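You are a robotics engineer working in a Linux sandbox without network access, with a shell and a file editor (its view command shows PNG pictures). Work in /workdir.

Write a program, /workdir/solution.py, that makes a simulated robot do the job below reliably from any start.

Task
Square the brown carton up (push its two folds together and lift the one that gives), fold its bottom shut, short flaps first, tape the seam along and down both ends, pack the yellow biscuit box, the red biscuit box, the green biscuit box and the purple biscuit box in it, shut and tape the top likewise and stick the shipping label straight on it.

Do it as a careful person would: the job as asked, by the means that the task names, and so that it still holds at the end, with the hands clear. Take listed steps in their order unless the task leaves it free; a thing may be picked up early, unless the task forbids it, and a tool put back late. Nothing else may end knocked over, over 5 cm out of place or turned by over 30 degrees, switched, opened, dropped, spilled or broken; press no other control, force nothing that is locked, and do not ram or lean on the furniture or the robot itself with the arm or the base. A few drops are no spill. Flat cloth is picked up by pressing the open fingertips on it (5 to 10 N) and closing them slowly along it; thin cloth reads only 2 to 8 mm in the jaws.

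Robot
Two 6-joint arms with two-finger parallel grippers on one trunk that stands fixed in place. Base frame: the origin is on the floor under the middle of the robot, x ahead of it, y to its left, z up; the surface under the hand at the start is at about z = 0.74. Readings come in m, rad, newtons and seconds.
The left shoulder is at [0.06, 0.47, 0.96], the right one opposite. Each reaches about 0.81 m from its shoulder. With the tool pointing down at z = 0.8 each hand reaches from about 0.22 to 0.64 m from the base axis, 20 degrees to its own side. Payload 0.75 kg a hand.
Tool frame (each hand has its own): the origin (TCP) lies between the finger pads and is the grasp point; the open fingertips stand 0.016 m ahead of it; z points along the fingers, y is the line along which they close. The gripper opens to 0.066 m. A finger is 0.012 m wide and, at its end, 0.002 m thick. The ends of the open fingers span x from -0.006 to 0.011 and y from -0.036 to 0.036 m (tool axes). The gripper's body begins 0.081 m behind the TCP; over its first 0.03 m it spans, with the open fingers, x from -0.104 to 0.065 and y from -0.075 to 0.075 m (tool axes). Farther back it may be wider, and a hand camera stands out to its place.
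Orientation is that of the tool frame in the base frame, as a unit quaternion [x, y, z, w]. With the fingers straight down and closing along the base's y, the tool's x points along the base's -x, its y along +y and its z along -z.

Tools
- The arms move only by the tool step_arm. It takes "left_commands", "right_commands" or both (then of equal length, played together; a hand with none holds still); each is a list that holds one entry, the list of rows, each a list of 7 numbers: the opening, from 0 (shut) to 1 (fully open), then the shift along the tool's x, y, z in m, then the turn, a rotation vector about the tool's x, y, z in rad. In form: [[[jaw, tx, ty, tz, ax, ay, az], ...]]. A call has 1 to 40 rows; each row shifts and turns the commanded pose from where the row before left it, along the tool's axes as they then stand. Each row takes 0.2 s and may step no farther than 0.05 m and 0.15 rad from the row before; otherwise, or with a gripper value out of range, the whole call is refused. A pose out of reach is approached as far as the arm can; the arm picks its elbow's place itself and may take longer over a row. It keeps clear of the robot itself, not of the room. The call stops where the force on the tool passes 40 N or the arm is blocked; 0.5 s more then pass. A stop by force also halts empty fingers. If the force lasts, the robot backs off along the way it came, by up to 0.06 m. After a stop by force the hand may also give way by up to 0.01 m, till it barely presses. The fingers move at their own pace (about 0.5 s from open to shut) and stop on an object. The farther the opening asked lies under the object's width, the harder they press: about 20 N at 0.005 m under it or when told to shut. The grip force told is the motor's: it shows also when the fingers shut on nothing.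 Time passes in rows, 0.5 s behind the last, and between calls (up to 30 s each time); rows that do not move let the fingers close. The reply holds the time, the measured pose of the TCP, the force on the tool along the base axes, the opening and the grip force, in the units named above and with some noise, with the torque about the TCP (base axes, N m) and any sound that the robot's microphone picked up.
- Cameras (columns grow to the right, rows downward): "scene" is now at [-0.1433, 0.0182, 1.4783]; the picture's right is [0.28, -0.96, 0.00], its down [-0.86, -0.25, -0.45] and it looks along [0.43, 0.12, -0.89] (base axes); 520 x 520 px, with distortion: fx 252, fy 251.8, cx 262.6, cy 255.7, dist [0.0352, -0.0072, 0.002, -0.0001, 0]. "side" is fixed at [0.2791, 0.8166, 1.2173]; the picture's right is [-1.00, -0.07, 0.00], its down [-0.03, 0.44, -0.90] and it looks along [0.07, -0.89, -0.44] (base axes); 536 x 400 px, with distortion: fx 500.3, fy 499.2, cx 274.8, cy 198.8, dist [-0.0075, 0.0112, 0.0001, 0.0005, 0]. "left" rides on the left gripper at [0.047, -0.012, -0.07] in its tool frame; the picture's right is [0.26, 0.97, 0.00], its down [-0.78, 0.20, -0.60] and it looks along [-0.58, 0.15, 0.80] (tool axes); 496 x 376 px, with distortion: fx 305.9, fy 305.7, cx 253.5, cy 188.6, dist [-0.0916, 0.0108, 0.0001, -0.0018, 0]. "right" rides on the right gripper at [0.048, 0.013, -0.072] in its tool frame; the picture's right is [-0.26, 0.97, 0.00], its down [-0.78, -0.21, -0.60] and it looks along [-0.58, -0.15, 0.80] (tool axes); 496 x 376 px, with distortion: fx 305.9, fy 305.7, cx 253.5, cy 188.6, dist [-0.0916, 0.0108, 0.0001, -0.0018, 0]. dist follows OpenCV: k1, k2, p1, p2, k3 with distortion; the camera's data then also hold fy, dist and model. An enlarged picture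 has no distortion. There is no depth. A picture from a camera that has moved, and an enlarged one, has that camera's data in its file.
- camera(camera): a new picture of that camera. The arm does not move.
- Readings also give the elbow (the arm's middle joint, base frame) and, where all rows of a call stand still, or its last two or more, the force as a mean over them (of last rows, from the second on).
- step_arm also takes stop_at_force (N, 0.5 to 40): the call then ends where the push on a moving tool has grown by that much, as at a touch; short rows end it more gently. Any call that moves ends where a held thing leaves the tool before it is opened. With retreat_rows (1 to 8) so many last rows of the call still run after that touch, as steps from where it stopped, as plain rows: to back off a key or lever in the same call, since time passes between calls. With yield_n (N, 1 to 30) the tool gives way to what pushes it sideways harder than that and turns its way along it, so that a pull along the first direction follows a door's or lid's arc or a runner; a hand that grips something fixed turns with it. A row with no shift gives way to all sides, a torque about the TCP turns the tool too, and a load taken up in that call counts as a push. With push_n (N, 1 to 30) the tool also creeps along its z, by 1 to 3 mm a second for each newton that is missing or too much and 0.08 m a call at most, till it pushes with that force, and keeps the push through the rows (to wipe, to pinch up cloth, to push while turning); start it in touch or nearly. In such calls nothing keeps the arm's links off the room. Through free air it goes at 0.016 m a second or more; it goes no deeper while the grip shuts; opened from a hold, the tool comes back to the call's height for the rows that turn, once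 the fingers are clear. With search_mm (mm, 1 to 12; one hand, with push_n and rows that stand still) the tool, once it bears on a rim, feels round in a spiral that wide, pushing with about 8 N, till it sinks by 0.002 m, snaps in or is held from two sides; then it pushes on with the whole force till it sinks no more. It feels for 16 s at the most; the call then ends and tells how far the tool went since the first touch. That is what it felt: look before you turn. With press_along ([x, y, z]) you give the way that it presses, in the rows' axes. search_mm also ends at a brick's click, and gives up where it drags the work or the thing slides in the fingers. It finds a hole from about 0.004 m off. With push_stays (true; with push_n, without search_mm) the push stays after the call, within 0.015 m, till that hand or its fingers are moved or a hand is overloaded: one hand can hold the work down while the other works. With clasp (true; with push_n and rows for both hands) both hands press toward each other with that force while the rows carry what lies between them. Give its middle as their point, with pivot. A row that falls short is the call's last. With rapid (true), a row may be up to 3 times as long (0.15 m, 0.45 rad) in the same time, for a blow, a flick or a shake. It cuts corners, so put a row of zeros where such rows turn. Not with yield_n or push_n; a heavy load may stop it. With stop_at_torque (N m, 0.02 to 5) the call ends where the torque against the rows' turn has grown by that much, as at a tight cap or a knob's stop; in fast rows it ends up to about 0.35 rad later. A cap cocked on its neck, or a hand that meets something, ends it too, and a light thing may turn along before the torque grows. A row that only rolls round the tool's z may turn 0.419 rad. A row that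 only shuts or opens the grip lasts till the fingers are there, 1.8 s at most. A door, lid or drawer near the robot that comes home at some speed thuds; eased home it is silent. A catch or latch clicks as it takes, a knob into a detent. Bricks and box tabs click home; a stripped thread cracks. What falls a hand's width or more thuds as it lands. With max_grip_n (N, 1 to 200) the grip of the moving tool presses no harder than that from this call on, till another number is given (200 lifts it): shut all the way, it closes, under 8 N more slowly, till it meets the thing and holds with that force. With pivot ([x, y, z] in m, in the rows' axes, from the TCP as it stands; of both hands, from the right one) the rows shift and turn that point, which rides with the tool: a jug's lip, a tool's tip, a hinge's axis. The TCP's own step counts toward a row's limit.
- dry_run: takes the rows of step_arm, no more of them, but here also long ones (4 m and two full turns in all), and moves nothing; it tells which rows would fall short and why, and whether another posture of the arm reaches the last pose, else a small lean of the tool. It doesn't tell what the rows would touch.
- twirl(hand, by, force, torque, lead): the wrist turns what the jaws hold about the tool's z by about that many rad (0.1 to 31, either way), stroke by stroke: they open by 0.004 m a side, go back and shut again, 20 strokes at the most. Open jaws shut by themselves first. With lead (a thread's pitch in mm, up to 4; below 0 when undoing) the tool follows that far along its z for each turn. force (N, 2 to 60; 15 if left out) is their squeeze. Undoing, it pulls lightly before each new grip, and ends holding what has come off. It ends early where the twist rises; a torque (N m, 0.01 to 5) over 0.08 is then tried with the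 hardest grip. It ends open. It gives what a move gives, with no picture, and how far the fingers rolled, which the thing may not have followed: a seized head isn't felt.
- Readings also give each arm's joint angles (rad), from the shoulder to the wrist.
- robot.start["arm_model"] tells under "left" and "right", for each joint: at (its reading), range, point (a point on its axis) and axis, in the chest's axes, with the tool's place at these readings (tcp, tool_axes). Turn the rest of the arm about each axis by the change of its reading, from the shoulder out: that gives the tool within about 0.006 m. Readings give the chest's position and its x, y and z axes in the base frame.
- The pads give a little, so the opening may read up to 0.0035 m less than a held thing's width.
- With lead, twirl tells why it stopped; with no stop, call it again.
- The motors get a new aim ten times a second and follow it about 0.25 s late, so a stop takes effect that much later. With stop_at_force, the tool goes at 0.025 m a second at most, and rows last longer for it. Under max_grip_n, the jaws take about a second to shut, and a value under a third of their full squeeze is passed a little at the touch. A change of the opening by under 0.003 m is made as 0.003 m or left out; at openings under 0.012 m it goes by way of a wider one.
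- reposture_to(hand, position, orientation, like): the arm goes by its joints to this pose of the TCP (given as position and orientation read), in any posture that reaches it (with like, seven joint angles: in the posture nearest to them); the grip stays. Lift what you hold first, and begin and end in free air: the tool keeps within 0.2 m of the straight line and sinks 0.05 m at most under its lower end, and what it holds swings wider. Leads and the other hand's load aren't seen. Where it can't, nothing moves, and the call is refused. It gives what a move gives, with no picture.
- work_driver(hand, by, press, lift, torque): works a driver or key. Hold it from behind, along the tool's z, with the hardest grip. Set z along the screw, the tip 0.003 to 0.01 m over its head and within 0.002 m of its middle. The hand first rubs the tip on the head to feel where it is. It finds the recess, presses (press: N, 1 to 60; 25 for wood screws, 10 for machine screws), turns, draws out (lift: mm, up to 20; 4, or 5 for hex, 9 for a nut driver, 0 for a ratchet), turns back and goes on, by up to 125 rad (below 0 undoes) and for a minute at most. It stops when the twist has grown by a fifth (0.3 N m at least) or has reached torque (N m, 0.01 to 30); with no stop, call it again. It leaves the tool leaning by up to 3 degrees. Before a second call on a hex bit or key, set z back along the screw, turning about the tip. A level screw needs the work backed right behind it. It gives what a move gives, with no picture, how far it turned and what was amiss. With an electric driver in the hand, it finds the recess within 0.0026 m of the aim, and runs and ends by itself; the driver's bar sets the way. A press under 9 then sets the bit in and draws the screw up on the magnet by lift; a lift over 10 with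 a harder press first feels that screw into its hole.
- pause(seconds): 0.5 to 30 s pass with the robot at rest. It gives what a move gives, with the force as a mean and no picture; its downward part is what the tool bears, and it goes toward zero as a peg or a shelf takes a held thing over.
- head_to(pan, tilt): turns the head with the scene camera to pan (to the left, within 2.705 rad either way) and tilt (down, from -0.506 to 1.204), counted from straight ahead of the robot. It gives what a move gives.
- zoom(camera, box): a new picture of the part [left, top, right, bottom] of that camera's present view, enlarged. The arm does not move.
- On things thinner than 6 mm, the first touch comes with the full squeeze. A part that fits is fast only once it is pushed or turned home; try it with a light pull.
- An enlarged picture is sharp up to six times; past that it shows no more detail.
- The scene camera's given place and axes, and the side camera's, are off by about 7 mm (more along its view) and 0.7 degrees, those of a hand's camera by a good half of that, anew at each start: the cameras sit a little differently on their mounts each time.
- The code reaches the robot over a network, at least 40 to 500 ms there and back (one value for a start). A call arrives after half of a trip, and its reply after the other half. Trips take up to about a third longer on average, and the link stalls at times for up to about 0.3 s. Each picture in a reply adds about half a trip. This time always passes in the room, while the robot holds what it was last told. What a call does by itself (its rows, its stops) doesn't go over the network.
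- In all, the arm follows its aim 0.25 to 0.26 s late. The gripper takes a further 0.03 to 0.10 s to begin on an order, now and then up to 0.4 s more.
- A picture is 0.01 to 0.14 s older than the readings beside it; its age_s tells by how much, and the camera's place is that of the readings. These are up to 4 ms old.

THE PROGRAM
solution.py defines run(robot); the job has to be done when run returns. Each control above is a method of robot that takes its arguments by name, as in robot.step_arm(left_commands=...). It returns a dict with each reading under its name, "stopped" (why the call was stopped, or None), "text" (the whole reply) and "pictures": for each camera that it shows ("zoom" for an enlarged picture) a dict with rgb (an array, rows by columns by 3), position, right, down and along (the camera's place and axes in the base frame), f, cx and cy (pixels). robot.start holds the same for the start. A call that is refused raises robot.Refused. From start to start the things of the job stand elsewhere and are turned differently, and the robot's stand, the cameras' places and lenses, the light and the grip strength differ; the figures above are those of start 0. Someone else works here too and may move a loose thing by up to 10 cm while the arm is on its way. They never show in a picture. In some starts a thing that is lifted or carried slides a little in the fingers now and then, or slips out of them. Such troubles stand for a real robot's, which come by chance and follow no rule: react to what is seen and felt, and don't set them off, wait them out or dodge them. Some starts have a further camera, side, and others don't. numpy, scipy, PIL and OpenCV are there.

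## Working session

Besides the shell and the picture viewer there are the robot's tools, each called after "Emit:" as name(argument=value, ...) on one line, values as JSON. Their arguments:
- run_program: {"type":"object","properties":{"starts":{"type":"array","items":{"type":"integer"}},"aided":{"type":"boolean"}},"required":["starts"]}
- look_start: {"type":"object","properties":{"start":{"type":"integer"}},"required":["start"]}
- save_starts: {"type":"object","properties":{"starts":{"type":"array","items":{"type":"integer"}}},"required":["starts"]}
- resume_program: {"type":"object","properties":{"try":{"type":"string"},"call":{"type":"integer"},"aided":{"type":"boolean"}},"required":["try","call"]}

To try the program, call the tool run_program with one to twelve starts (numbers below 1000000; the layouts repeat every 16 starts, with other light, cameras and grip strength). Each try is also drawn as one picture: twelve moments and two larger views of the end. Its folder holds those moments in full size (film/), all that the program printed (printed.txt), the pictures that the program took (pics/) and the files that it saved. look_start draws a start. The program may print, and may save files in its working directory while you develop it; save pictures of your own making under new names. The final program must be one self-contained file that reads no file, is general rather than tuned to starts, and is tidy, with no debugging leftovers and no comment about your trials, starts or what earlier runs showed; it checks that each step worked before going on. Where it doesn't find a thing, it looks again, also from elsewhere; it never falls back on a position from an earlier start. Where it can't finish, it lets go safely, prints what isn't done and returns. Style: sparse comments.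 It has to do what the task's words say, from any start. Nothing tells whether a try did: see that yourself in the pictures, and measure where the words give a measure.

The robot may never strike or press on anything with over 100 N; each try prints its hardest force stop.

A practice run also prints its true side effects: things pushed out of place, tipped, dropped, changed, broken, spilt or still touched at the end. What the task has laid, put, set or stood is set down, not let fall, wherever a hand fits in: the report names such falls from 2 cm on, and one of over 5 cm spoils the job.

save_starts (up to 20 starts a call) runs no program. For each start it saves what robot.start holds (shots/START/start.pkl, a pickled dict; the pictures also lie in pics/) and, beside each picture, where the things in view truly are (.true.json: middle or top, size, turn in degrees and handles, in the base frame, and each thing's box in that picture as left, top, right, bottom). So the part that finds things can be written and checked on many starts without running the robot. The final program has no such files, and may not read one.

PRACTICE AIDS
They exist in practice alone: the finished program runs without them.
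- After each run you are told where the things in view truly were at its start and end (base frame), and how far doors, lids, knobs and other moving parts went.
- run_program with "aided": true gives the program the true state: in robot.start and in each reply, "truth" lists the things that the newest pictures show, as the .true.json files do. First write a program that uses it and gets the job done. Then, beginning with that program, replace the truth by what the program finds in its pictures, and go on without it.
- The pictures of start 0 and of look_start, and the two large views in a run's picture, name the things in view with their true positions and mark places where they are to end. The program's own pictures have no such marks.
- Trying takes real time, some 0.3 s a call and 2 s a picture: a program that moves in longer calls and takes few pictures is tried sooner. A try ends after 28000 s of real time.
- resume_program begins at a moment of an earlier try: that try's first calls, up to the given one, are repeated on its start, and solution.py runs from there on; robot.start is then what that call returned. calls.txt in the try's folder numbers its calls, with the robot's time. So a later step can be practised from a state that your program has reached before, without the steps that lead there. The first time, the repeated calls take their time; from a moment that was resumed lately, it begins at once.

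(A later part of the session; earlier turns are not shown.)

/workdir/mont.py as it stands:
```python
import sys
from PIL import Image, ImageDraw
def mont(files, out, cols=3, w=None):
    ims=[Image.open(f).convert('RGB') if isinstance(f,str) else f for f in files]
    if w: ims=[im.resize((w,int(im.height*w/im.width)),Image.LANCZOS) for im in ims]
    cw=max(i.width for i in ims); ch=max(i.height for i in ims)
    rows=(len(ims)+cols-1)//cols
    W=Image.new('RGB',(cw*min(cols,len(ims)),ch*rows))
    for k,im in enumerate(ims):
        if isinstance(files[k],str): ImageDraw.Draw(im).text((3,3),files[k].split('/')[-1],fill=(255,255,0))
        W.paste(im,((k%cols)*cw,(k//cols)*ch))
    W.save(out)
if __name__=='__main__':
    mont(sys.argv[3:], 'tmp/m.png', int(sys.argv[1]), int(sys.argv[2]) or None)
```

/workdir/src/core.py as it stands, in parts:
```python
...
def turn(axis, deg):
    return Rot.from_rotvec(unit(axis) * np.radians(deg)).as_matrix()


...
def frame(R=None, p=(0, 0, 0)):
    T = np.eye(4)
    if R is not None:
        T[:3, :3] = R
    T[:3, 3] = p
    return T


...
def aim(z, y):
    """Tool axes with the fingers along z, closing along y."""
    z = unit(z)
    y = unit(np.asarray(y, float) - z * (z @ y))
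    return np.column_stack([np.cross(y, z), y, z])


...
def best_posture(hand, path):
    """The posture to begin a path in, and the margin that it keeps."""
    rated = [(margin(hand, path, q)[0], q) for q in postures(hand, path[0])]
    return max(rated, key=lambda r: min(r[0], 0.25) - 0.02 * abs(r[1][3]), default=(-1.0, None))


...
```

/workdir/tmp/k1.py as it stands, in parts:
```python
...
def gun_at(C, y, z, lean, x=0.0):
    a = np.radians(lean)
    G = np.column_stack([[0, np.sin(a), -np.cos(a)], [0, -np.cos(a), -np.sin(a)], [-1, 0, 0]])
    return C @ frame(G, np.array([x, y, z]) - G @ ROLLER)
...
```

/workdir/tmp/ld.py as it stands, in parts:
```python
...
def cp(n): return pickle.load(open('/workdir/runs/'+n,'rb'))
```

```bash
cd /workdir; cat src/core.py; cat src/dev.py
```

```text
import cv2
import numpy as np
from scipy.optimize import least_squares
from scipy.spatial.transform import Rotation as Rot

TABLE = 0.74
TIP = 0.016
HANDS = ("left", "right")
X, Y, Z = np.eye(3)


class Failed(Exception):
    pass


def unit(v):
    v = np.asarray(v, float)
    return v / np.linalg.norm(v)


def turn(axis, deg):
    return Rot.from_rotvec(unit(axis) * np.radians(deg)).as_matrix()


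def wrap(deg, period=360.0):
    return (deg + period / 2) % period - period / 2


def frame(R=None, p=(0, 0, 0)):
    T = np.eye(4)
    if R is not None:
        T[:3, :3] = R
    T[:3, 3] = p
    return T


def inv(T):
    return frame(T[:3, :3].T, -T[:3, :3].T @ T[:3, 3])


def at(T, p):
    return np.asarray(p, float) @ T[:3, :3].T + T[:3, 3]


def shifted(T, d):
    return frame(T[:3, :3], T[:3, 3] + d)


def rotvec(R):
    return Rot.from_matrix(R).as_rotvec()


def aim(z, y):
    """Tool axes with the fingers along z, closing along y."""
    z = unit(z)
    y = unit(np.asarray(y, float) - z * (z @ y))
    return np.column_stack([np.cross(y, z), y, z])


def tip_at(p, R, side=0.0):
    """Tool pose that puts the fingertips at p."""
    return frame(R, np.asarray(p, float) - R @ [0, side, TIP])


def blend(A, B, s):
    R = A[:3, :3] @ Rot.from_rotvec(s * rotvec(A[:3, :3].T @ B[:3, :3])).as_matrix()
    return frame(R, A[:3, 3] + s * (B[:3, 3] - A[:3, 3]))


SHOULDER = {"left": np.array([0.06, 0.47, 0.96]), "right": np.array([0.06, -0.47, 0.96])}
UPPER, FORE, WRIST, CROOK = np.hypot(0.3, 0.06), 0.3, 0.1997, np.arctan2(0.06, 0.3)
LIMITS = np.array([[-3.054, 3.054], [-1.815, 1.221], [0.035, 3.106], [-3.054, 3.054], [-1.832, 2.199], [-3.054, 3.054]])


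def postures(hand, T):
    """The sets of six joint angles that give a tool pose, limits aside."""
    s = 1.0 if hand == "right" else -1.0
    w = T[:3, 3] - WRIST * T[:3, 2] - SHOULDER[hand]
    head, r, d = np.arctan2(w[1], w[0]), np.hypot(w[0], w[1]), np.linalg.norm(w)
    if not abs(UPPER - FORE) < d < UPPER + FORE:
        return []
    lean = np.arctan2(r, w[2]) - np.arccos((UPPER ** 2 + d * d - FORE ** 2) / (2 * UPPER * d))
    dip = np.arctan2(UPPER * np.cos(lean) - w[2], r - UPPER * np.sin(lean))
    M = (turn(Z, np.degrees(head)) @ turn(Y, np.degrees(dip) + 90)).T @ T[:3, :3]
    bend = np.arccos(np.clip(M[2, 2], -1, 1))
    a, b = np.arctan2(M[1, 2], M[0, 2]), np.arctan2(M[2, 1], -M[2, 0])
    options = []
    for roll, pitch, spin in ((a, bend, b), (a + np.pi, -bend, b + np.pi)):
        q = np.array([s * head, lean - CROOK, dip + np.pi / 2 - lean + CROOK, s * roll, pitch, s * spin])
        q[[3, 5]] = wrap(q[[3, 5]], 2 * np.pi)
        options.append(q)
    return options


def joints_for(hand, T, near):
    """The posture for T that follows on from near, or None."""
    options = [near + wrap(q - near, 2 * np.pi) for q in postures(hand, T)]
    return min(options, key=lambda q: np.abs(q - near)[3:].sum(), default=None)


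def pose_for(hand, q):
    s = 1.0 if hand == "right" else -1.0
    head, lean, elbow, roll, pitch, spin = np.degrees(q) * [s, 1, 1, s, 1, s]
    upper = turn(Z, head) @ turn(Y, lean)
    fore = upper @ turn(Y, elbow)
    R = fore @ turn(Z, roll) @ turn(Y, pitch) @ turn(Z, spin)
    return frame(R, SHOULDER[hand] + upper @ [0.06, 0, 0.3] + FORE * fore[:, 2] + WRIST * R[:, 2])


def slack(q):
    return -1.0 if q is None else min((q - LIMITS[:, 0]).min(), (LIMITS[:, 1] - q).min())


def between(A, B, step=0.02, swing=0.1):
    n = max(np.linalg.norm(B[:3, 3] - A[:3, 3]) / step, np.linalg.norm(rotvec(A[:3, :3].T @ B[:3, :3])) / swing)
    n = max(1, int(np.ceil(n - 1e-6)))
    return [blend(A, B, (k + 1) / n) for k in range(n)]


def margin(hand, path, q):
    """How far a path stays from the joint limits and a straight wrist, and its last posture."""
    worst = 1.0
    for A, B in zip(path[:1] + path, path):
        for T in between(A, B):
            last, q = q, joints_for(hand, T, q)
            if q is None:
                return -1.0, last
            worst = min(worst, slack(q), abs(q[4]) - 0.12, 0.6 - np.abs(q - last).max())
    return worst, q


def best_posture(hand, path):
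    """The posture to begin a path in, and the margin that it keeps."""
    rated = [(margin(hand, path, q)[0], q) for q in postures(hand, path[0])]
    return max(rated, key=lambda r: min(r[0], 0.25) - 0.02 * abs(r[1][3]), default=(-1.0, None))


class View:
    """A picture with its camera."""

    def __init__(self, pic, fix=None):
        self.rgb = pic["rgb"]
        self.K = np.array([[pic["f"], 0, pic["cx"]], [0, pic.get("fy", pic["f"]), pic["cy"]], [0, 0, 1.0]])
        self.dist = np.array(pic.get("dist", np.zeros(5)), float)
        R = Rot.from_matrix(np.column_stack([pic["right"], pic["down"], pic["along"]])).as_matrix()
        self.told = frame(R, pic["position"])
        self.T = self.told if fix is None else self.told @ fix

    def project(self, P):
        c = at(inv(self.T), P)
        x, y = c[..., 0] / c[..., 2], c[..., 1] / c[..., 2]
        k1, k2, p1, p2 = self.dist[:4]
        r2 = x * x + y * y
        k = 1 + k1 * r2 + k2 * r2 * r2
        u = x * k + 2 * p1 * x * y + p2 * (r2 + 2 * x * x)
        v = y * k + p1 * (r2 + 2 * y * y) + 2 * p2 * x * y
        return np.stack([self.K[0, 0] * u + self.K[0, 2], self.K[1, 1] * v + self.K[1, 2]], -1)

    def rays(self, uv):
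        n = cv2.undistortPoints(np.asarray(uv, float).reshape(-1, 1, 2), self.K, self.dist).reshape(-1, 2)
        return np.column_stack([n, np.ones(len(n))]) @ self.T[:3, :3].T

    def on_plane(self, uv, z):
        d = self.rays(uv)
        return self.T[:3, 3] + d * ((z - self.T[2, 3]) / d[:, 2])[:, None]


class Arm:
    """One arm's aim, and the lead that its command needs to overcome joint friction."""

    def __init__(self, hand, pose, q):
        self.hand, self.jaw = hand, 1.0
        self.band = np.array([[-6, -18, -4, -6, -5, -6], [6, 6, 12, 6, 4, 6]]) * 1e-3
        self.rebase(pose, q)

    def rebase(self, pose, q):
        self.goal = self.cmd = pose
        self.q, self.lead = q, np.zeros(6)

    def command(self, T, q=None):
        q = joints_for(self.hand, T, self.q) if q is None else q
        self.lead = np.clip(self.lead + 6 * (q - self.q), *self.band)
        last, self.goal, self.q, self.cmd = self.cmd, T, q, pose_for(self.hand, q + self.lead)
        D = inv(last) @ self.cmd
        over = max(np.linalg.norm(D[:3, 3]) / 0.0495, np.linalg.norm(rotvec(D[:3, :3])) / 0.1485)
        if over > 1:
            self.cmd = blend(last, self.cmd, 1 / over)
            D = inv(last) @ self.cmd
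        return [float(v) for v in (self.jaw, *D[:3, 3], *rotvec(D[:3, :3]))]

    def learn(self, measured, retry):
        miss = wrap(self.q - joints_for(self.hand, measured, self.q), 2 * np.pi)
        for j, e in enumerate(np.clip(miss, -0.02, 0.02)):
            for side in (0, 1):
                if abs(self.lead[j] - self.band[side, j]) < 5e-4:
                    self.band[side, j] += e * (0.9 if retry else 0.4)
                    self.band[1 - side, j] += 0.25 * e
                    break
            if self.band[1, j] - self.band[0, j] < 0.004:
                self.band[:, j] = self.band[:, j].mean() + np.array([-0.002, 0.002])
            if retry and abs(e) > (0.0012 if j < 3 else 0.003):
                self.lead[j] = self.band[int(e > 0), j]


class Rig:
    """The two arms, commanded by poses in the base frame."""

    def __init__(self, robot):
        self.robot = robot
        self.reply = robot.start
        self.arms = {h: Arm(h, self.pose(h), self.joints(h)) for h in HANDS}

    def pose(self, hand):
        return frame(Rot.from_quat(self.reply[hand + "_orientation"]).as_matrix(), self.reply[hand + "_position"])

    def tip(self, hand):
        return at(self.pose(hand), [0, 0, TIP])

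    def goal(self, hand):
        return self.arms[hand].goal

    def joints(self, hand):
        return np.delete(np.array(self.reply[hand + "_joint angles"]), 2)

    def force(self, hand):
        return np.array(self.reply[hand + "_ft_force"])

    def opening(self, hand):
        return self.reply[hand + "_opening"]

    def move(self, left=None, right=None, speed=0.2, spin=0.65, jaw=None, rest=0, **options):
        """Play both hands through their poses together; jaw maps a hand to its opening."""
        paths = {h: list(np.reshape(p, (-1, 4, 4))) for h, p in zip(HANDS, (left, right)) if p is not None}
        for h, width in (jaw or {}).items():
            self.arms[h].jaw = width
            paths.setdefault(h, [self.goal(h)])
        steps = {h: [self.goal(h)] for h in paths}
        for i in range(max(map(len, paths.values()))):
            ends = {h: (steps[h][-1], p[min(i, len(p) - 1)]) for h, p in paths.items()}
            n = max(max(np.linalg.norm(B[:3, 3] - A[:3, 3]) / min(0.2 * speed, 0.042),
                        np.linalg.norm(rotvec(A[:3, :3].T @ B[:3, :3])) / min(0.2 * spin, 0.135))
                    for A, B in ends.values())
            n = max(1, int(np.ceil(n - 1e-6)))
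            for h, (A, B) in ends.items():
                steps[h] += [blend(A, B, (k + 1) / n) for k in range(n)]
        steps = {h: s[1:] + s[-1:] * rest for h, s in steps.items()}
        for h, s in steps.items():
            q = self.arms[h].q
            for T in s:
                q = joints_for(h, T, q)
                if slack(q) < 0:
                    raise Failed(f"the {h} hand cannot reach {np.round(T[:3, 3], 2)}")
        for first in range(0, len(next(iter(steps.values()))), 40):
            rows = {h + "_commands": [[self.arms[h].command(T) for T in s[first:first + 40]]] for h, s in steps.items()}
            self.reply = self.robot.step_arm(**rows, **options)
            for h in steps:
                D = inv(self.goal(h)) @ self.pose(h)
                if np.linalg.norm(D[:3, 3]) > 0.04 or np.linalg.norm(rotvec(D[:3, :3])) > 0.2:
                    self.reply["stopped"] = self.reply["stopped"] or f"the {h} hand fell short"
            if self.reply["stopped"] or "push_n" in options:
                for h in steps:
                    self.arms[h].rebase(self.pose(h), self.joints(h))
                if self.reply["stopped"]:
                    return self.reply["stopped"]
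        return None

    def go(self, hand, path, jaw=None, **options):
        return self.move(**{hand: path}, jaw=None if jaw is None else {hand: jaw}, **options)

    def enter(self, hand, path):
        """Through free air to the first pose of a path, in a posture that can follow all of it."""
        path = list(np.reshape(path, (-1, 4, 4)))
        room, q = best_posture(hand, path)
        if room < 0:
            raise Failed(f"the {hand} hand cannot follow its way from {np.round(path[0][:3, 3], 2)}")
        if margin(hand, [self.goal(hand)] + path, self.arms[hand].q)[0] > min(room - 0.02, 0.08):
            return self.go(hand, path[0], speed=0.21)
        arm, q0 = self.arms[hand], self.arms[hand].q
        sweep = [pose_for(hand, q0 + s * (q - q0)) for s in np.linspace(0, 1, 50)]
        n = 1 + int(49 * max(max(np.linalg.norm(B[:3, 3] - A[:3, 3]) / 0.04, np.linalg.norm(rotvec(A[:3, :3].T @ B[:3, :3])) / 0.13)
                             for A, B in zip(sweep, sweep[1:])))
        rows = [arm.command(pose_for(hand, v), v) for v in np.linspace(q0, q, n + 1)[1:]]
        for first in range(0, n, 40):
            self.reply = self.robot.step_arm(**{hand + "_commands": [rows[first:first + 40]]})
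        if self.reply["stopped"] or np.abs(self.joints(hand) - q).max() > 0.3:
            arm.rebase(self.pose(hand), self.joints(hand))
            raise Failed(f"the {hand} arm did not get into its posture")

    def settle(self, *hands, within=0.0012, tries=3):
        """In free air, trim the command until the hands stand where they were aimed."""
        for n in range(tries + 1):
            off = [h for h in hands if np.linalg.norm(self.tip(h) - at(self.goal(h), [0, 0, TIP])) > within]
            if not off or n == tries:
                break
            for h in off:
                self.arms[h].learn(self.pose(h), retry=True)
            self.move(**{h: self.goal(h) for h in off}, rest=1)

    def place(self, left=None, right=None, within=0.0012, **options):
        stopped = self.move(left, right, rest=1, **options)
        if not stopped:
            self.settle(*[h for h, p in zip(HANDS, (left, right)) if p is not None], within=within)
        return stopped
import json, pickle, os
np.set_printoptions(precision=4, suppress=True, linewidth=200)
_LOG = open("log.txt", "w")
def log(*a):
    print(*a, file=_LOG, flush=True)
def truth(rig, reply=None):
    return {t["name"].replace("brown carton ", "").replace(" biscuit box", ""): t for t in (reply or rig.reply).get("truth", [])}
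def state(rig, tag="", hands=HANDS):
    for h in hands:
        P = rig.pose(h); C = rig.goal(h)
        log(f"{tag} t={rig.reply['time_s']} {h[0]} tip", at(P, [0, 0, TIP]), "err mm", np.round(1000 * (P[:3, 3] - C[:3, 3]), 1), "deg", np.round(np.degrees(rotvec(P[:3, :3] @ C[:3, :3].T)), 1), "F", rig.force(h), "o", rig.opening(h), rig.reply[h + "_grip_force"], rig.reply["stopped"] or "")
    extra = [l for l in rig.reply["text"].split("\n") if not l.startswith(("time_s", "left_", "right_", "chest", "head", "left joints", "right joints", "truth"))]
    if extra: log("   ", extra)
def carton(rig, tag=""):
    t = truth(rig)
    c = t.get("brown carton")
    log(tag, "carton", c and (c["centre"], c["yaw"], c["tilt"]), {k.replace(" flap", "").replace("bottom", "b").replace("top", "t").replace(" ", "_"): v["now"] for k, v in t.items() if "now" in v})
_N = [0]
def snap(rig, tag, P=(0.35, -0.05, 0.8), w=0.22, cams=("scene", "side")):
    from PIL import Image
    for c in cams:
        if c in HANDS:
            r = rig.robot.camera(camera=c); pic = r["pictures"][c]
        else:
            if not hasattr(rig, "_full"): rig._full = {}
            if c not in rig._full:
                try: rig._full[c] = rig.robot.camera(camera=c)["pictures"][c]
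                except rig.robot.Refused: continue
            v = View(rig._full[c]); uv = v.project(np.array(P)); H, W = v.rgb.shape[:2]
            s = w * v.K[0, 0] / np.linalg.norm(v.T[:3, 3] - P); sy = min(s * H / W, H / 2); s = sy * W / H
            u0 = np.clip(uv[0] - s, 0, W - 2 * s); v0 = np.clip(uv[1] - sy, 0, H - 2 * sy)
            r = rig.robot.zoom(camera=c, box=[int(u0), int(v0), int(u0 + 2 * s), int(v0 + 2 * sy)]); pic = r["pictures"]["zoom"]
        Image.fromarray(pic["rgb"]).save(f"s{_N[0]:02d}_{tag}_{c}.png")
        if "truth" in r: rig.reply["truth"] = r["truth"]
    _N[0] += 1
class Counter:
    """Counts calls so that checkpoints can be resumed."""
    def __init__(self, robot, n=0):
        self._r, self.n, self.start, self.Refused = robot, n, robot.start, robot.Refused
    def __getattr__(self, k):
        f = getattr(self._r, k)
        def call(**kw):
            self.n += 1
            return f(**kw)
        return call
def mark(rig, name, **extra):
    d = {k: v for k, v in rig.__dict__.items() if k not in ("robot",)}
    pickle.dump((rig.robot.n, d, extra), open(f"cp_{name}.pkl", "wb"))
    log(f"## checkpoint {name}: call {rig.robot.n}")
def begin(robot, cp=None, cls=None):
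    import sys, types
    m = types.ModuleType(Rig.__module__); m.__dict__.update(globals()); sys.modules[Rig.__module__] = m
    rig = (cls or Rig)(Counter(robot))
    extra = {}
    if cp:
        n, d, extra = pickle.load(open("/workdir/runs/" + cp, "rb"))
        rig.__dict__.update(d); rig.robot.n = n
    return rig, extra
def true_box(rig, fresh=True):
    """Box frame (origin middle, x toward the left wall, y toward the back wall, z bottom to top) and wall angle."""
    if fresh:
        r = rig.robot.zoom(camera="scene", box=[130, 130, 390, 390]); rig.reply["truth"] = r["truth"]
    t = truth(rig)
    th = [t[k]["now"] if k != "back wall" else 180 - t[k]["now"] for k in ("right wall", "left wall", "back wall") if k in t]
    th = th[0] if th else 90.0
    c, s = np.cos(np.radians(th)), np.sin(np.radians(th))
    o = np.array([-0.067 * c, 0.067 * s, 0])
    loc = {"left wall": (0.1 - 0.134 * c, 0.134 * s, 0), "right wall": (-0.1, 0, 0), "back wall": (-0.1 - 0.134 * c, 0.134 * s, 0)}
    for e, sg in (("bottom", -1), ("top", 1)):
        loc.update({f"front {e} flap": (0, -0.0015, sg * 0.0455), f"back {e} flap": (-0.134 * c, 0.134 * s + 0.0015, sg * 0.0455),
                    f"left {e} flap": (0.1015 - 0.067 * c, 0.067 * s, sg * 0.042), f"right {e} flap": (-0.1015 - 0.067 * c, 0.067 * s, sg * 0.042)})
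    A, B = [], []
    for k, p in loc.items():
        if k in t: A.append(np.array(p) - o); B.append(t[k]["pivot"])
        if k in t and k.endswith("wall"): A.append(np.array(p) - o - 0.06 * Z); B.append(t[k]["pivot"] + 0.06 * np.array(t[k]["axis"]))
    if "brown carton" in t: A.append(np.array([0, -0.0015, 0]) - o); B.append(t["brown carton"]["centre"])
    A, B = np.array(A), np.array(B)
    R = Rot.align_vectors(B - B.mean(0), A - A.mean(0))[0].as_matrix()
    return frame(R, B.mean(0) - R @ A.mean(0)), th
def flaps(rig):
    return " ".join(f"{k[0]}{k.split()[1][0]}={v['now']:.0f}" for k, v in sorted(truth(rig).items(), key=lambda kv: kv[0].split()[1:] + [kv[0]]) if k.endswith("flap"))
def short(rig, tag):
    try:
        K, th = true_box(rig, False); b = f"box {K[:3, 3].round(3)} x{K[:3, 0].round(2)} z{K[:3, 2].round(2)} th {th}"
    except Exception: b = "box ?"
    log(tag, *[rig.tip(h).round(3) for h in HANDS], rig.force("left").round(0), rig.force("right").round(0), b, flaps(rig), rig.reply["stopped"] or "")
def level(K):
    """Frame at the hinge plane: y along the length toward the left, z up."""
    y = K[:3, 0] * np.sign(K[1, 0]); y = unit([y[0], y[1], 0])
    return frame(np.column_stack([np.cross(y, Z), y, Z]), K[:3, 3] + 0.0455 * Z)
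def run(robot):
    try:
        go(robot)
    except Failed as e:
        import traceback; log("FAILED", e, [f.lineno for f in traceback.extract_tb(e.__traceback__)], traceback.extract_tb(e.__traceback__)[1].line)
ROLLER = np.array([0.2345, -0.0335, 0])
def true_gun(rig, fresh=True):
    """Gun frame (origin handle middle), using the tool's y as a hint."""
    if fresh:
        r = rig.robot.zoom(camera="scene", box=[130, 100, 450, 420]); rig.reply["truth"] = r["truth"]
    g = truth(rig)["red tape gun"]; h = np.array(g["handles"][0]); d = np.array(g["centre"]) - h
    y = rig.pose("right")[:3, 1]
    R = Rot.align_vectors([unit(d), y], [unit([0.093, 0.017, 0]), Y], weights=[100, 1])[0].as_matrix()
    return frame(R, h)
def gunlog(rig, tag):
    G = true_gun(rig); H = inv(rig.pose("right")) @ G
    log(tag, "roller", at(G, ROLLER).round(3), "gx", G[:3, 0].round(2), "gz", G[:3, 2].round(2), "in tool p", H[:3, 3].round(3), "x", H[:3, 0].round(2), "F", rig.force("right").round(0), "o", rig.opening("right"), [k for k in truth(rig) if "tape" in k and "gun" not in k], rig.reply["stopped"] or "", [l for l in rig.reply["text"].split("\n") if "sound" in l or "hear" in l])
    return G
def heard(rig):
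    return " ".join(l for l in rig.reply["text"].split("\n") if l.startswith("heard"))
def side(C, s, p, pitch):
    R = aim([0, -s * np.cos(np.radians(pitch)), -np.sin(np.radians(pitch))], X)
    R = R if R[2, 0] < 0 else R @ turn(Z, 180)
    return C @ tip_at(p, R)
def gun_at(C, y, z, lean, x=0.0):
    a = np.radians(lean)
    G = np.column_stack([[0, np.sin(a), -np.cos(a)], [0, -np.cos(a), -np.sin(a)], [-1, 0, 0]])
    return C @ frame(G, np.array([x, y, z]) - G @ ROLLER)
def glook(rig, C, tag):
    hs = heard(rig); st = rig.reply["stopped"] or ""
    G = true_gun(rig); D = inv(C) @ G
    try: b = (inv(C) @ level(true_box(rig, False)[0]))[:3, 3].round(3)
    except Exception: b = None
    log(tag, "roller", (1000 * at(D, ROLLER)).round().astype(int), "lean", round(np.degrees(np.arctan2(D[1, 0], -D[2, 0]))), "swing", round(np.degrees(np.arcsin(D[0, 0]))), "F", rig.force("right").round(0), rig.force("left").round(0), "o", rig.opening("right"), "box", b, st, hs)
    return inv(G) @ rig.pose("right")
```

```bash
cd /workdir; cat src/exp.py; cat b.sh last.sh
```

```text
def go(robot):
    rig, e = begin(robot, "044_start3/cp_rolled.pkl")
    C, H = e["C"], e["H"]
    look = lambda tag: glook(rig, C, tag)
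    W = dict(P=(0.32, -0.04, 0.9), w=0.13, cams=("scene",))
    def to(y, z, a, speed=0.04): rig.move(right=gun_at(C, y, z, a, x=-0.004) @ H, speed=speed, rest=1); look(f"{y} {z} {a}")
    rig.move(left=[side(C, 1, [0, 0.02, 0.02], 35), side(C, 1, [0, 0.092, 0.02], 35), side(C, 1, [0, 0.092, -0.02], 35)], speed=0.06)
    true_box(rig); short(rig, "left moved")
    to(-0.002, 0.02, 20); to(0.038, 0.02, 20); to(0.038, 0.002, 20); to(0.048, 0.002, 20); to(0.048, 0.03, 20)
    snap(rig, "gap", **W)
    to(0.07, 0.022, 20); to(0.07, 0.022, 30); to(0.07, 0.022, 38); to(0.07, 0.03, 46); to(0.07, 0.04, 55)
    snap(rig, "cut", **W)
    for z in (0.06, 0.08, 0.1, 0.12): to(0.04, z, 25)
    snap(rig, "up", **W)
    rig.move(right=[gun_at(C, -0.14, z, 10) @ H for z in (0.06, -0.04)], speed=0.1, rest=1); H = look("near")
    mark(rig, "near", C=C, H=H)
    for y in (-0.1, -0.09, -0.08, -0.07): to(y, -0.045, 8)
    for z in (-0.03, -0.015, -0.005, 0.0, 0.005): to(-0.07, z, 8)
    to(-0.05, 0.005, 8); to(-0.03, 0.005, 8); to(-0.03, 0.04, 8)
    snap(rig, "wall", **W)
#!/bin/bash
# build a practice solution.py from parts
cd /workdir; cat "$@" > solution.py; python3 -c "import ast;ast.parse(open('solution.py').read())"
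#!/bin/bash
# last.sh COLS WIDTH GLOB : print the newest run's log and build a montage
cd /workdir; R=$(ls -d runs/* | sort -V | tail -1); echo $R; cut -c1-${CUT:-230} $R/log.txt | tail -${N:-60}
python3 -c "from PIL import Image; Image.new('RGB',(8,8)).save('/workdir/tmp/m.png')"
[ -n "$1" ] && (c=$1; w=$2; shift 2; fs=""; for g in "$@"; do fs="$fs $(ls $R/$g 2>/dev/null)"; done; python3 mont.py $c $w $fs 2>/dev/null)
true
```

```bash
cd /workdir; ls runs/047_start3 runs/046_start3; cat runs/047_start3/log.txt | cut -c1-220; sed -n '/^def go/,$p' runs/046_start3/solution.py; cat runs/046_start3/log.txt | cut -c1-220
```

```text
runs/046_start3:
calls.txt
cp_wall.pkl
film
film.png
log.txt
pics
printed.txt
s00_over_scene.png
s01_wall_scene.png
s02_away_scene.png
s03_wall_right.png
solution.py

runs/047_start3:
calls.txt
film
film.png
log.txt
pics
printed.txt
s00_gap_scene.png
solution.py
left moved [0.319 0.051 0.902] [ 0.327 -0.098  1.151] [-3.  7. 18.] [-2. -7. -1.] box [ 0.325 -0.038  0.854] x[-0.06  1.    0.  ] z[-0.  0. -1.] th 88.6 bb=90 fb=90 lb=90 rb=90 bt=3 lt=1 
-0.002 0.02 20 roller [-5 -4 20] lean 20 swing -1 F [5. 8. 2.] [-3.  6. 18.] o 0.0218 box [ 0.005 -0.003 -0.   ]  heard: rip
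0.038 0.02 20 roller [-1 32 16] lean 19 swing 0 F [ -3.  -8. -11.] [-2.  5. 18.] o 0.0218 box [ 0.005 -0.003 -0.   ]  
0.038 0.002 20 roller [ 3 40 14] lean 21 swing 1 F [6. 6. 6.] [-4.  6. 17.] o 0.0218 box [ 0.005 -0.003 -0.   ]  heard: rip
0.048 0.002 20 roller [ 5 50 14] lean 22 swing 1 F [-2. -8. -4.] [-3.  5. 17.] o 0.0218 box [ 0.005 -0.003 -0.   ]  heard: rip
0.048 0.03 20 roller [-5 44 28] lean 20 swing -1 F [ -5.  -9. -11.] [-3.  6. 18.] o 0.0218 box [ 0.005 -0.003 -0.   ]  
0.07 0.022 20 roller [-2 64 18] lean 19 swing -1 F [ -5.  -9. -10.] [-2.  4. 17.] o 0.0218 box [ 0.005 -0.003 -0.   ]  
0.07 0.022 30 roller [-1 62 16] lean 29 swing 0 F [4. 9. 0.] [-2.  6. 17.] o 0.0218 box [ 0.005 -0.003 -0.   ]  
0.07 0.022 38 roller [ 1 60 18] lean 37 swing 0 F [ 5.  8. -1.] [-2.  5. 17.] o 0.0218 box [ 0.005 -0.003 -0.   ]  
0.07 0.03 46 roller [ 4 60 28] lean 45 swing 0 F [ 5.  6. -0.] [-2.  4. 17.] o 0.0218 box [ 0.005 -0.003 -0.   ]  
FAILED the right hand cannot reach [ 0.32 -0.19  1.06] [396, 439, 434, 252] to(0.07, 0.022, 20); to(0.07, 0.022, 30); to(0.07, 0.022, 38); to(0.07, 0.03, 46); to(0.07, 0.04, 55)
def go(robot):
    rig, e = begin(robot, "045_start3/cp_edge.pkl")
    C, H = e["C"], e["H"]
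    look = lambda tag: glook(rig, C, tag)
    W = dict(P=(0.32, -0.14, 0.9), w=0.1, cams=("scene",))
    for y, z, a in ((0.118, 0.012, -50), (0.135, 0.012, -55), (0.135, -0.012, -55)):
        rig.move(right=gun_at(C, y, z, a) @ H, speed=0.04, rest=1); look(f"{y} {z}")
    snap(rig, "over", **W)
    for y, z, a in ((0.118, -0.012, -55), (0.108, -0.012, -55), (0.1, -0.012, -55), (0.1, -0.025, -55), (0.1, -0.04, -55)):
        rig.move(right=gun_at(C, y, z, a) @ H, speed=0.04, rest=1); look(f"{y} {z}")
    snap(rig, "wall", **W)
    mark(rig, "wall", C=C, H=H)
    for y, z, a in ((0.122, -0.04, -55), (0.126, -0.05, -50), (0.128, -0.06, -45), (0.13, -0.075, -40), (0.17, -0.06, -40)):
        rig.move(right=gun_at(C, y, z, a) @ H, speed=0.04, rest=1); look(f"{y} {z}")
    snap(rig, "away", **W)
    G = frame(None, [0.29, -0.36, 0.77])
    V = aim(-Z, Y)
    rig.move(right=frame(V, [0.40, -0.345, 1.03]), speed=0.1)
    piv = np.array([0.533, -0.344, 0.74]); p0 = np.array([0.284, -0.344, 0.782])
    rig.move(right=[frame(V, piv + turn(Y, a) @ (p0 - piv)) for a in (50, 40, 30, 20, 10, 0)], speed=0.08, rest=1); gunlog(rig, "laid")
    rig.move(jaw={"right": 0.8}, rest=1); rig.move(right=shifted(rig.goal("right"), [0, 0, 0.13]))
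    rig.enter("right", [side(C @ frame(turn(Z, 180)), -1, [0.0, -0.18, 0.0], 50)])
    snap(rig, "wall", cams=("right",))
0.118 0.012 roller [ -8 117  14] lean -51 swing -2 F [-0.  1. -1.] [ 0.  1. 14.] o 0.0218 box [ 0. -0.  0.]  
0.135 0.012 roller [ -9 133  14] lean -55 swing -2 F [ 0.  2. -0.] [-0. -0. 15.] o 0.0218 box [ 0. -0.  0.]  
0.135 -0.012 roller [ -4 140 -17] lean -54 swing -1 F [ 1.  1. -0.] [ 0.  1. 15.] o 0.0218 box [ 0. -0.  0.]  
0.118 -0.012 roller [ -9 116  -9] lean -55 swing -2 F [ 9. -1. -3.] [-1.  1. 15.] o 0.0218 box [ 0. -0.  0.]  
0.108 -0.012 roller [ -9 117 -18] lean -52 swing -2 F [ 8. -4. -4.] [-0. -0. 15.] o 0.0222 box [ 0. -0.  0.]  
0.1 -0.012 roller [ -5 116 -24] lean -50 swing -1 F [ 9. -2. -4.] [ 0.  0. 15.] o 0.0226 box [ 0. -0.  0.]  
0.1 -0.025 roller [ -2 120 -46] lean -49 swing 0 F [ 1. -1.  0.] [-1.  1. 16.] o 0.0226 box [ 0. -0.  0.]  
0.1 -0.04 roller [ -1 122 -63] lean -49 swing 0 F [ 2. -1. -0.] [ 0.  0. 15.] o 0.0226 box [ 0. -0.  0.]  
## checkpoint wall: call 193
0.122 -0.04 roller [ -3 141 -60] lean -49 swing 0 F [-7.  2. -6.] [-1.  1. 14.] o 0.0226 box [ 0. -0.  0.]  heard: snap
0.126 -0.05 roller [ -5 148 -67] lean -44 swing -1 F [ 1. -1. -9.] [-1.  1. 15.] o 0.0226 box [ 0. -0.  0.]  
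0.128 -0.06 roller [ -4 152 -75] lean -39 swing -1 F [ 2. -0. -8.] [ 0.  0. 15.] o 0.0226 box [ 0. -0.  0.]  
0.13 -0.075 roller [ -6 155 -89] lean -34 swing -1 F [ 1. -2. -9.] [-0.  1. 14.] o 0.0226 box [ 0. -0.  0.]  
0.17 -0.06 roller [ -2 193 -72] lean -35 swing 0 F [ 1.  1. -9.] [ 1. -0. 14.] o 0.0226 box [ 0. -0.  0.]  
laid roller [ 0.526 -0.376  0.769] gx [ 1.    0.01 -0.  ] gz [ 0. -0.  1.] in tool p [-0.006 -0.004  0.016] x [-1.   -0.01  0.01] F [ 3. -1.  8.] o 0.0218 []  []
```

View /workdir/start0/pics/000_scene.png

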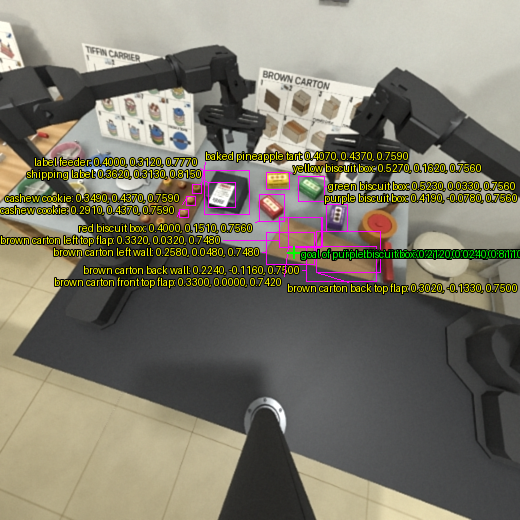

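```bash
cd /workdir; for r in 038 040 041 042 043 044 045; do echo "=== $r"; sed -n '/^def glook/,$p' runs/${r}_start3/solution.py | sed -n '/^def go/,$p' | head -60;  done 2>/dev/null | head -150; echo; for r in 038 040; do echo "=== $r"; awk '/^def level/{f=1} f' runs/${r}_start3/solution.py | tail -45; done
```

```text
=== 038
=== 040
=== 041
=== 042
=== 043
=== 044
=== 045
def go(robot):
    rig, e = begin(robot, "040_start3/cp_hang.pkl")
    C0 = e["C"]; C = C0 @ frame(turn(Z, 180))
    look = lambda tag: glook(rig, C, tag)
    H = look("hang")
    rig.move(right=shifted(rig.goal("right"), [0, 0, 0.06]))
    rig.place(right=gun_at(C, 0.13, 0.04, -30) @ H, speed=0.1); H = look("near")
    rig.place(right=gun_at(C, 0.05, 0.022, -30) @ H, speed=0.1); H = look("near")
    W = dict(P=(0.32, -0.14, 0.9), w=0.1, cams=("scene",))
    for y, z, a in ((0.05, 0.007, -30), (0.075, 0.007, -35), (0.1, 0.007, -45)):
        rig.move(right=gun_at(C, y, z, a) @ H, speed=0.04, rest=1); look(f"{y} {z}")
    mark(rig, "edge", C=C, H=H)
    for y, z, a in ((0.108, 0.002, -55), (0.108, -0.01, -60), (0.106, -0.025, -60), (0.106, -0.04, -60)):
        rig.move(right=gun_at(C, y, z, a) @ H, speed=0.04, rest=1); look(f"{y} {z}")
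    snap(rig, "wall", **W)
    mark(rig, "wall", C=C, H=H)
    for a in (-50, -42, -35, -28, -20):
        rig.move(right=gun_at(C, 0.110, -0.042, a) @ H, speed=0.06, rest=1); look(f"lean{a}")
    snap(rig, "lean", **W)
    rig.move(right=gun_at(C, 0.16, -0.042, -20) @ H, speed=0.04, rest=1); look("away")
    snap(rig, "away", **W)

=== 038
def level(K):
    """Frame at the hinge plane: y along the length toward the left, z up."""
    y = K[:3, 0] * np.sign(K[1, 0]); y = unit([y[0], y[1], 0])
    return frame(np.column_stack([np.cross(y, Z), y, Z]), K[:3, 3] + 0.0455 * Z)
def run(robot):
    try:
        go(robot)
    except Failed as e:
        import traceback; log("FAILED", e, [f.lineno for f in traceback.extract_tb(e.__traceback__)], traceback.extract_tb(e.__traceback__)[1].line)
def lpinch(C, s, a, back=0.0, r=0.045, y=0.08):
    """Hand s (1 left) on long flap s (1 back) at angle a."""
    R = aim([0, -s * np.cos(0.55), -np.sin(0.55)], X)
    R = R if R[2, 0] < 0 else R @ turn(Z, 180)
    return C @ frame(turn(Y, -s * a), [s * 0.067, 0, 0]) @ tip_at(np.array([s * 0.0015, s * y, r]) - back * R[:, 2], R)
def side(C, s, p, pitch):
    R = aim([0, -s * np.cos(np.radians(pitch)), -np.sin(np.radians(pitch))], X)
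    R = R if R[2, 0] < 0 else R @ turn(Z, 180)
    return C @ tip_at(p, R)
def go(robot):
    rig, e = begin(robot, "036_start3/cp_pinched.pkl")
    C = e["C"]
    def look(tag): true_box(rig); short(rig, tag)
    rig.move(jaw={"left": 0.3, "right": 0.3})
    rig.move(lpinch(C, 1, 0), lpinch(C, -1, 0), rest=1)
    rig.move(jaw={"left": 0, "right": 0}, rest=2)
    for A in ((10, 20, 30, 40, 50, 60, 70), (78,), (86,)):
        rig.move([lpinch(C, 1, a) for a in A], [lpinch(C, -1, a) for a in A], spin=0.4, rest=1); look(f"{A[-1]}")
    rig.robot.pause(seconds=25)
    A = (70, 60, 50, 45)
    rig.move([lpinch(C, 1, a) for a in A], [lpinch(C, -1, a) for a in A], spin=0.4, rest=1); look("45")
    rig.move(jaw={"left": 0.4, "right": 0.4}, rest=1)
    rig.move(lpinch(C, 1, 45, 0.05), lpinch(C, -1, 45, 0.05), speed=0.1, rest=1); look("out")
    K, _ = true_box(rig, False); C = level(K)
    mark(rig, "out", C=C)
    rig.move(side(C, 1, [0.0, 0.13, 0.08], 35), side(C, -1, [-0.05, -0.16, 0.08], 30), jaw={"left": 1, "right": 0})
    rig.place(left=side(C, 1, [0.0, 0.02, 0.06], 35))
    for z in (0.025, 0.012, 0, -0.008):
        rig.move(left=side(C, 1, [0, 0.02, z], 35), speed=0.05); look("l")
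    mark(rig, "held", C=C)
    snap(rig, "held", P=(0.31, -0.03, 0.89))
=== 040
    g = truth(rig)["red tape gun"]; h = np.array(g["handles"][0]); d = np.array(g["centre"]) - h
    y = rig.pose("right")[:3, 1]
    R = Rot.align_vectors([unit(d), y], [unit([0.093, 0.017, 0]), Y], weights=[100, 1])[0].as_matrix()
    return frame(R, h)
def gunlog(rig, tag):
    G = true_gun(rig); H = inv(rig.pose("right")) @ G
    log(tag, "roller", at(G, ROLLER).round(3), "gx", G[:3, 0].round(2), "gz", G[:3, 2].round(2), "in tool p", H[:3, 3].round(3), "x", H[:3, 0].round(2), "F", rig.force("right").round(0), "o", rig.opening("right"), [k for k in truth(rig) if "tape" in k and "gun" not in k], rig.reply["stopped"] or "", [l for l in rig.reply["text"].split("\n") if "sound" in l or "hear" in l])
    return G
def side(C, s, p, pitch):
    R = aim([0, -s * np.cos(np.radians(pitch)), -np.sin(np.radians(pitch))], X)
    R = R if R[2, 0] < 0 else R @ turn(Z, 180)
    return C @ tip_at(p, R)
PIV = np.array([-0.01, 0, 0])
def roller(C, y, z, lean, psi=45, x=0.0):
    a = np.radians(lean)
    G = np.column_stack([[0, np.sin(a), -np.cos(a)], [0, -np.cos(a), -np.sin(a)], [-1, 0, 0]])
    R = G @ aim([np.cos(np.radians(psi)), 0, -np.sin(np.radians(psi))], Y)
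    return C @ frame(R, np.array([x, y, z]) + G @ (PIV - ROLLER) - R @ [0.004, 0, 0.012])
def go(robot):
    rig, e = begin(robot, "038_start3/cp_held.pkl")
    C = e["C"]
    def look(tag): true_box(rig); short(rig, tag)
    rig.move(jaw={"left": 0.65}, rest=1)
    rig.move(left=side(C, 1, [0, 0.02, -0.024], 35), speed=0.05); look("l")
    R = aim([0.15, 0, -1], Y)
    rig.move(right=shifted(rig.goal("right"), [0, -0.08, 0.02]), jaw={"right": 0.7})
    piv = np.array([0.533, -0.344, 0.74]); p0 = tip_at([0.284, -0.344, 0.764], R)[:3, 3]
    path = [frame(aim([0.15 - a / 400, 0, -1], Y), piv + turn(Y, a) @ (p0 - piv)) for a in (0, 10, 20, 30, 40, 50)]
    rig.enter("right", [tip_at([0.28, -0.344, 0.88], R)] + path)
    rig.place(right=path[0], speed=0.1)
    rig.move(jaw={"right": 0}, rest=2); gunlog(rig, "shut")
    rig.move(right=path, speed=0.08)
    V = aim(-Z, Y)
    rig.move(right=frame(V, [0.36, -0.33, 1.08]), speed=0.08, rest=3); G = gunlog(rig, "hang")
    mark(rig, "hang", C=C); log(rig.joints("right"))
    for sg in (1, -1):
        spin = [frame(turn(Z, sg * a) @ V, [0.34, -0.3, 1.1]) for a in (0, 45, 90, 135, 180)] + [roller(C, -0.16, -0.04, 15, 0), roller(C, -0.16, -0.04, 15), roller(C, -0.11, -0.04, 35), roller(C, -0.11, 0.015, 15), roller(C, 0, 0.015, 10)]
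        m = margin("right", [rig.goal("right")] + spin, rig.arms["right"].q); log(sg, m)
        if m[0] > 0: break
    rig.move(right=spin[:6], speed=0.1, rest=3); gunlog(rig, "spun")
    rig.move(right=spin[6], speed=0.1, rest=3); gunlog(rig, "psi")
    rig.move(right=roller(C, -0.16, -0.04, 15, 35), speed=0.1, rest=3); gunlog(rig, "back")
    rig.place(right=roller(C, -0.135, -0.04, 35, 35), speed=0.1); gunlog(rig, "lean")
    mark(rig, "near", C=C)
    snap(rig, "near", P=(0.32, -0.15, 0.95), w=0.22)
```

```bash
cd /workdir; cat tmp/ld.py; cat runs/045_start3/log.txt | cut -c1-200; cat > tmp/k2.py <<'E'
exec(open('tmp/ld.py').read())
def H_for(psi, px=-0.01):
    R = aim([np.cos(np.radians(psi)), 0, np.sin(np.radians(psi))], Y)
    return frame(R, np.array([px, 0, 0]) - R @ [0.004, 0, 0.012])
d = cp('045_start3/cp_edge.pkl')
print(d[2]['C'].round(3), d[2]['H'].round(3))
for top in (0.899, 0.834):
  for yaw in (0, 20, -20):
    for yc in (0.03, 0.0, -0.03, -0.06, -0.09):
        row = []
        for psi in (-20, 0, 20, 40, 60, 75):
            C = frame(turn(Z, 180 + yaw), [0.31, yc, top]); H = H_for(psi)
            pts = [(-0.13, -0.045, 0), (-0.09, -0.045, 0), (-0.09, 0.0, 0), (-0.1, 0.03, 0), (0, 0.005, -20), (0.1, 0.005, -45), (0.13, 0.01, -65), (0.1, -0.045, -70), (0.18, -0.04, -60)]
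            path = [gun_at(C, *p) @ H for p in pts]
            m, q = best_posture("right", path)
            row.append(f"{m:5.2f}")
        print(top, yaw, yc, *row)
E
python3 tmp/k2.py
```

```text
import pickle,sys,types
src=open('/workdir/src/core.py').read()
m=types.ModuleType('<run_path>'); exec(src,m.__dict__); sys.modules['<run_path>']=m
globals().update({k:v for k,v in m.__dict__.items() if not k.startswith('__')})
np.set_printoptions(precision=3,suppress=True,linewidth=200)
def cp(n): return pickle.load(open('/workdir/runs/'+n,'rb'))
hang roller [-95 333 -62] lean 0 swing -21 F [ 0. -1. -8.] [-1.  0. 15.] o 0.0218 box [ 0. -0.  0.]  
near roller [ -7 140  36] lean -29 swing -1 F [ 1. -0. -7.] [-0.  0. 15.] o 0.0218 box [ 0. -0. -0.]  
near roller [ 1 52 20] lean -30 swing 1 F [11.  6.  3.] [ 0.  0. 16.] o 0.0218 box [ 0. -0. -0.]  
0.05 0.007 roller [-3 49 14] lean -31 swing -1 F [8. 4. 9.] [-1.  0. 15.] o 0.0218 box [ 0. -0. -0.]  heard: rip
0.075 0.007 roller [-2 68 14] lean -36 swing 0 F [11.  5.  3.] [-0.  0. 15.] o 0.0218 box [ 0. -0. -0.]  
0.1 0.007 roller [-8 95 14] lean -47 swing -1 F [11.  3. -0.] [-1. -0. 15.] o 0.0218 box [ 0. -0.  0.]  
## checkpoint edge: call 175
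0.108 0.002 roller [-10 100  14] lean -57 swing -2 F [1. 0. 2.] [ 0.  0. 15.] o 0.0218 box [ 0. -0.  0.]  
0.108 -0.01 roller [-12  93  14] lean -65 swing -2 F [ 2. -1.  4.] [-0.  1. 16.] o 0.0218 box [ 0. -0.  0.]  heard: snap, rip
0.106 -0.025 roller [-9 88 13] lean -69 swing -2 F [ 1. -3.  6.] [ 0.  1. 15.] o 0.023 box [ 0. -0. -0.]  
0.106 -0.04 roller [-9 80 12] lean -71 swing -2 F [ 1. -3. 10.] [-0.  1. 15.] o 0.0246 box [ 0. -0. -0.]  heard: rip
## checkpoint wall: call 184
lean-50 roller [-10  72  14] lean -62 swing -2 F [-0. -2.  4.] [-0. -0. 16.] o 0.0246 box [ 0. -0. -0.]  
lean-42 roller [-11  67  13] lean -55 swing -2 F [-1. -2.  5.] [-0.  1. 15.] o 0.025 box [ 0. -0. -0.]  
lean-35 roller [-8 53 12] lean -50 swing -1 F [-4. -3.  7.] [-1.  1. 14.] o 0.0277 box [ 0. -0. -0.]  heard: rip
lean-28 roller [-6 40 14] lean -46 swing -1 F [-3. -4.  8.] [ 1.  1. 15.] o 0.03 box [ 0. -0.  0.]  heard: rip
lean-20 roller [-7 29 13] lean -40 swing -2 F [-4. -6. 11.] [-1.  0. 15.] o 0.0328 box [ 0. -0.  0.]  heard: rip
away roller [ 3 71 13] lean -40 swing 0 F [ 5.  5. 13.] [ 0.  1. 15.] o 0.0335 box [ 0.001 -0.     0.   ]  heard: rip, rip
[[-0.998  0.068  0.     0.32 ]
 [-0.068 -0.998  0.    -0.036]
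 [ 0.     0.     1.     0.9  ]
 [ 0.     0.     0.     1.   ]] [[-0.365  0.018  0.931 -0.016]
 [ 0.007  1.    -0.017 -0.002]
 [-0.931  0.    -0.365  0.012]
 [ 0.     0.     0.     1.   ]]Traceback (most recent call last):
  File "/workdir/tmp/k2.py", line 14, in <module>
    path = [gun_at(C, *p) @ H for p in pts]
            ^^^^^^
NameError: name 'gun_at' is not defined
```

```bash
cd /workdir; cat >> tmp/ld.py <<'E'
_d=open('/workdir/src/dev.py').read().replace('open("log.txt", "w")','sys.stdout'); exec(_d)
E
python3 tmp/k2.py
```

```text
[[-0.998  0.068  0.     0.32 ]
 [-0.068 -0.998  0.    -0.036]
 [ 0.     0.     1.     0.9  ]
 [ 0.     0.     0.     1.   ]] [[-0.365  0.018  0.931 -0.016]
 [ 0.007  1.    -0.017 -0.002]
 [-0.931  0.    -0.365  0.012]
 [ 0.     0.     0.     1.   ]]
0.899 0 0.03 -1.00 -1.00 -1.00 -1.00 -1.00 -1.00
0.899 0 0.0 -1.00 -1.00 -1.00 -1.00 -1.00 -1.00
0.899 0 -0.03 -1.00 -1.00 -1.00 -1.00 -1.00 -1.00
0.899 0 -0.06 -1.00 -1.00 -1.00 -1.00 -1.00 -1.00
0.899 0 -0.09 -1.00 -1.00 -1.00 -1.00 -1.00 -0.18
0.899 20 0.03 -1.00 -1.00 -1.00 -1.00 -1.00 -1.00
0.899 20 0.0 -1.00 -1.00 -1.00 -1.00 -1.00  0.13
0.899 20 -0.03 -1.00 -1.00 -1.00 -1.00  0.10  0.03
0.899 20 -0.06 -1.00 -1.00 -1.00 -1.00  0.15 -0.22
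0.899 20 -0.09 -1.00 -1.00 -1.00  0.31  0.19 -0.71
0.899 -20 0.03 -1.00 -1.00 -1.00 -1.00 -1.00 -1.00
0.899 -20 0.0 -1.00 -1.00 -1.00 -1.00 -1.00 -1.00
0.899 -20 -0.03 -1.00 -1.00 -1.00 -1.00 -1.00 -1.00
0.899 -20 -0.06 -1.00 -1.00 -1.00 -1.00 -1.00 -1.00
0.899 -20 -0.09 -1.00 -1.00 -1.00 -1.00 -1.00 -1.00
0.834 0 0.03 -1.00 -1.00 -1.00 -1.00 -1.00 -1.00
0.834 0 0.0 -1.00 -1.00 -1.00 -1.00 -1.00 -1.00
0.834 0 -0.03 -1.00 -1.00 -1.00 -1.00 -1.00 -1.00
0.834 0 -0.06 -1.00 -1.00 -1.00 -1.00 -0.90 -0.12
0.834 0 -0.09 -1.00 -1.00 -1.00 -1.00 -0.25 -0.30
0.834 20 0.03 -1.00 -1.00 -1.00 -1.00 -1.00  0.22
0.834 20 0.0 -1.00 -1.00 -1.00 -1.00 -0.73  0.38
0.834 20 -0.03 -1.00 -1.00 -1.00 -1.00 -0.17  0.34
0.834 20 -0.06 -1.00 -1.00 -1.00  0.39 -0.51  0.29
0.834 20 -0.09 -1.00 -1.00 -1.00  0.41 -0.51  0.24
0.834 -20 0.03 -1.00 -1.00 -1.00 -1.00 -1.00 -1.00
0.834 -20 0.0 -1.00 -1.00 -1.00 -1.00 -1.00 -1.00
0.834 -20 -0.03 -1.00 -1.00 -1.00 -1.00 -1.00 -1.00
0.834 -20 -0.06 -1.00 -1.00 -1.00 -1.00 -1.00 -1.00
0.834 -20 -0.09 -1.00 -1.00 -1.00 -1.00 -1.00 -1.00
```

```bash
cd /workdir; cat tmp/lay.py; python3 tmp/lay.py; ls tmp/*.png
```

```text
import json,glob,cv2,numpy as np
ims=[]
for s in range(16):
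    T={}
    for f in glob.glob(f'shots/{s}/pics/*.true.json'):
        for t in json.load(open(f))['things']: T[t['name']]=t
    im=np.full((330,420,3),255,np.uint8)
    px=lambda x,y:(int(210-y*440),int(330-x*440))
    def rect(c,sz,yaw,col,fill=False):
        a=np.radians(yaw); u=np.array([np.cos(a),np.sin(a)]); v=np.array([-u[1],u[0]])
        P=np.array([px(*(np.array(c[:2])+i*u*sz[0]/2+j*v*sz[1]/2)) for i,j in((1,1),(1,-1),(-1,-1),(-1,1))])
        (cv2.fillPoly(im,[P],col) if fill else cv2.polylines(im,[P],True,col,1))
    for g in np.arange(-0.4,0.41,0.1): cv2.line(im,px(0,g),px(0.75,g),(200,200,200) if abs(g)>0.01 else (120,120,120))
    for g in np.arange(0.1,0.71,0.1): cv2.line(im,px(g,-0.5),px(g,0.5),(200,200,200)); cv2.putText(im,f"{g:.1f}",px(g,0.47),0,0.35,(0,0,0))
    cv2.line(im,px(0.17,-0.5),px(0.17,0.5),(0,0,0))
    cols={'yellow':(0,200,230),'red b':(0,0,220),'green':(0,170,0),'purple':(160,0,140)}
    for n,t in T.items():
        if n=='brown carton':
            a=np.radians(t['yaw']); rect(np.array(t['centre'][:2])+0.067*np.array([np.cos(a),np.sin(a)]),(0.334,0.228),t['yaw'],(40,90,160))
        elif 'size' in t and 'centre' in t:
            c=[v for k,v in cols.items() if n.startswith(k)]
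            rect(t['centre'],t['size'],t['yaw'],c[0] if c else (60,60,60),bool(c))
    cv2.putText(im,str(s),(5,18),0,0.6,(0,0,255),2)
    ims.append(im[:290])
cv2.imwrite('tmp/m.png',np.vstack([np.hstack(ims[i:i+4]) for i in range(0,16,4)]))
tmp/a.png
tmp/m.png
tmp/m2.png
tmp/scenes.png
tmp/scenes0.png
tmp/scenes1.png
tmp/scenes2.png
tmp/scenes3.png
```

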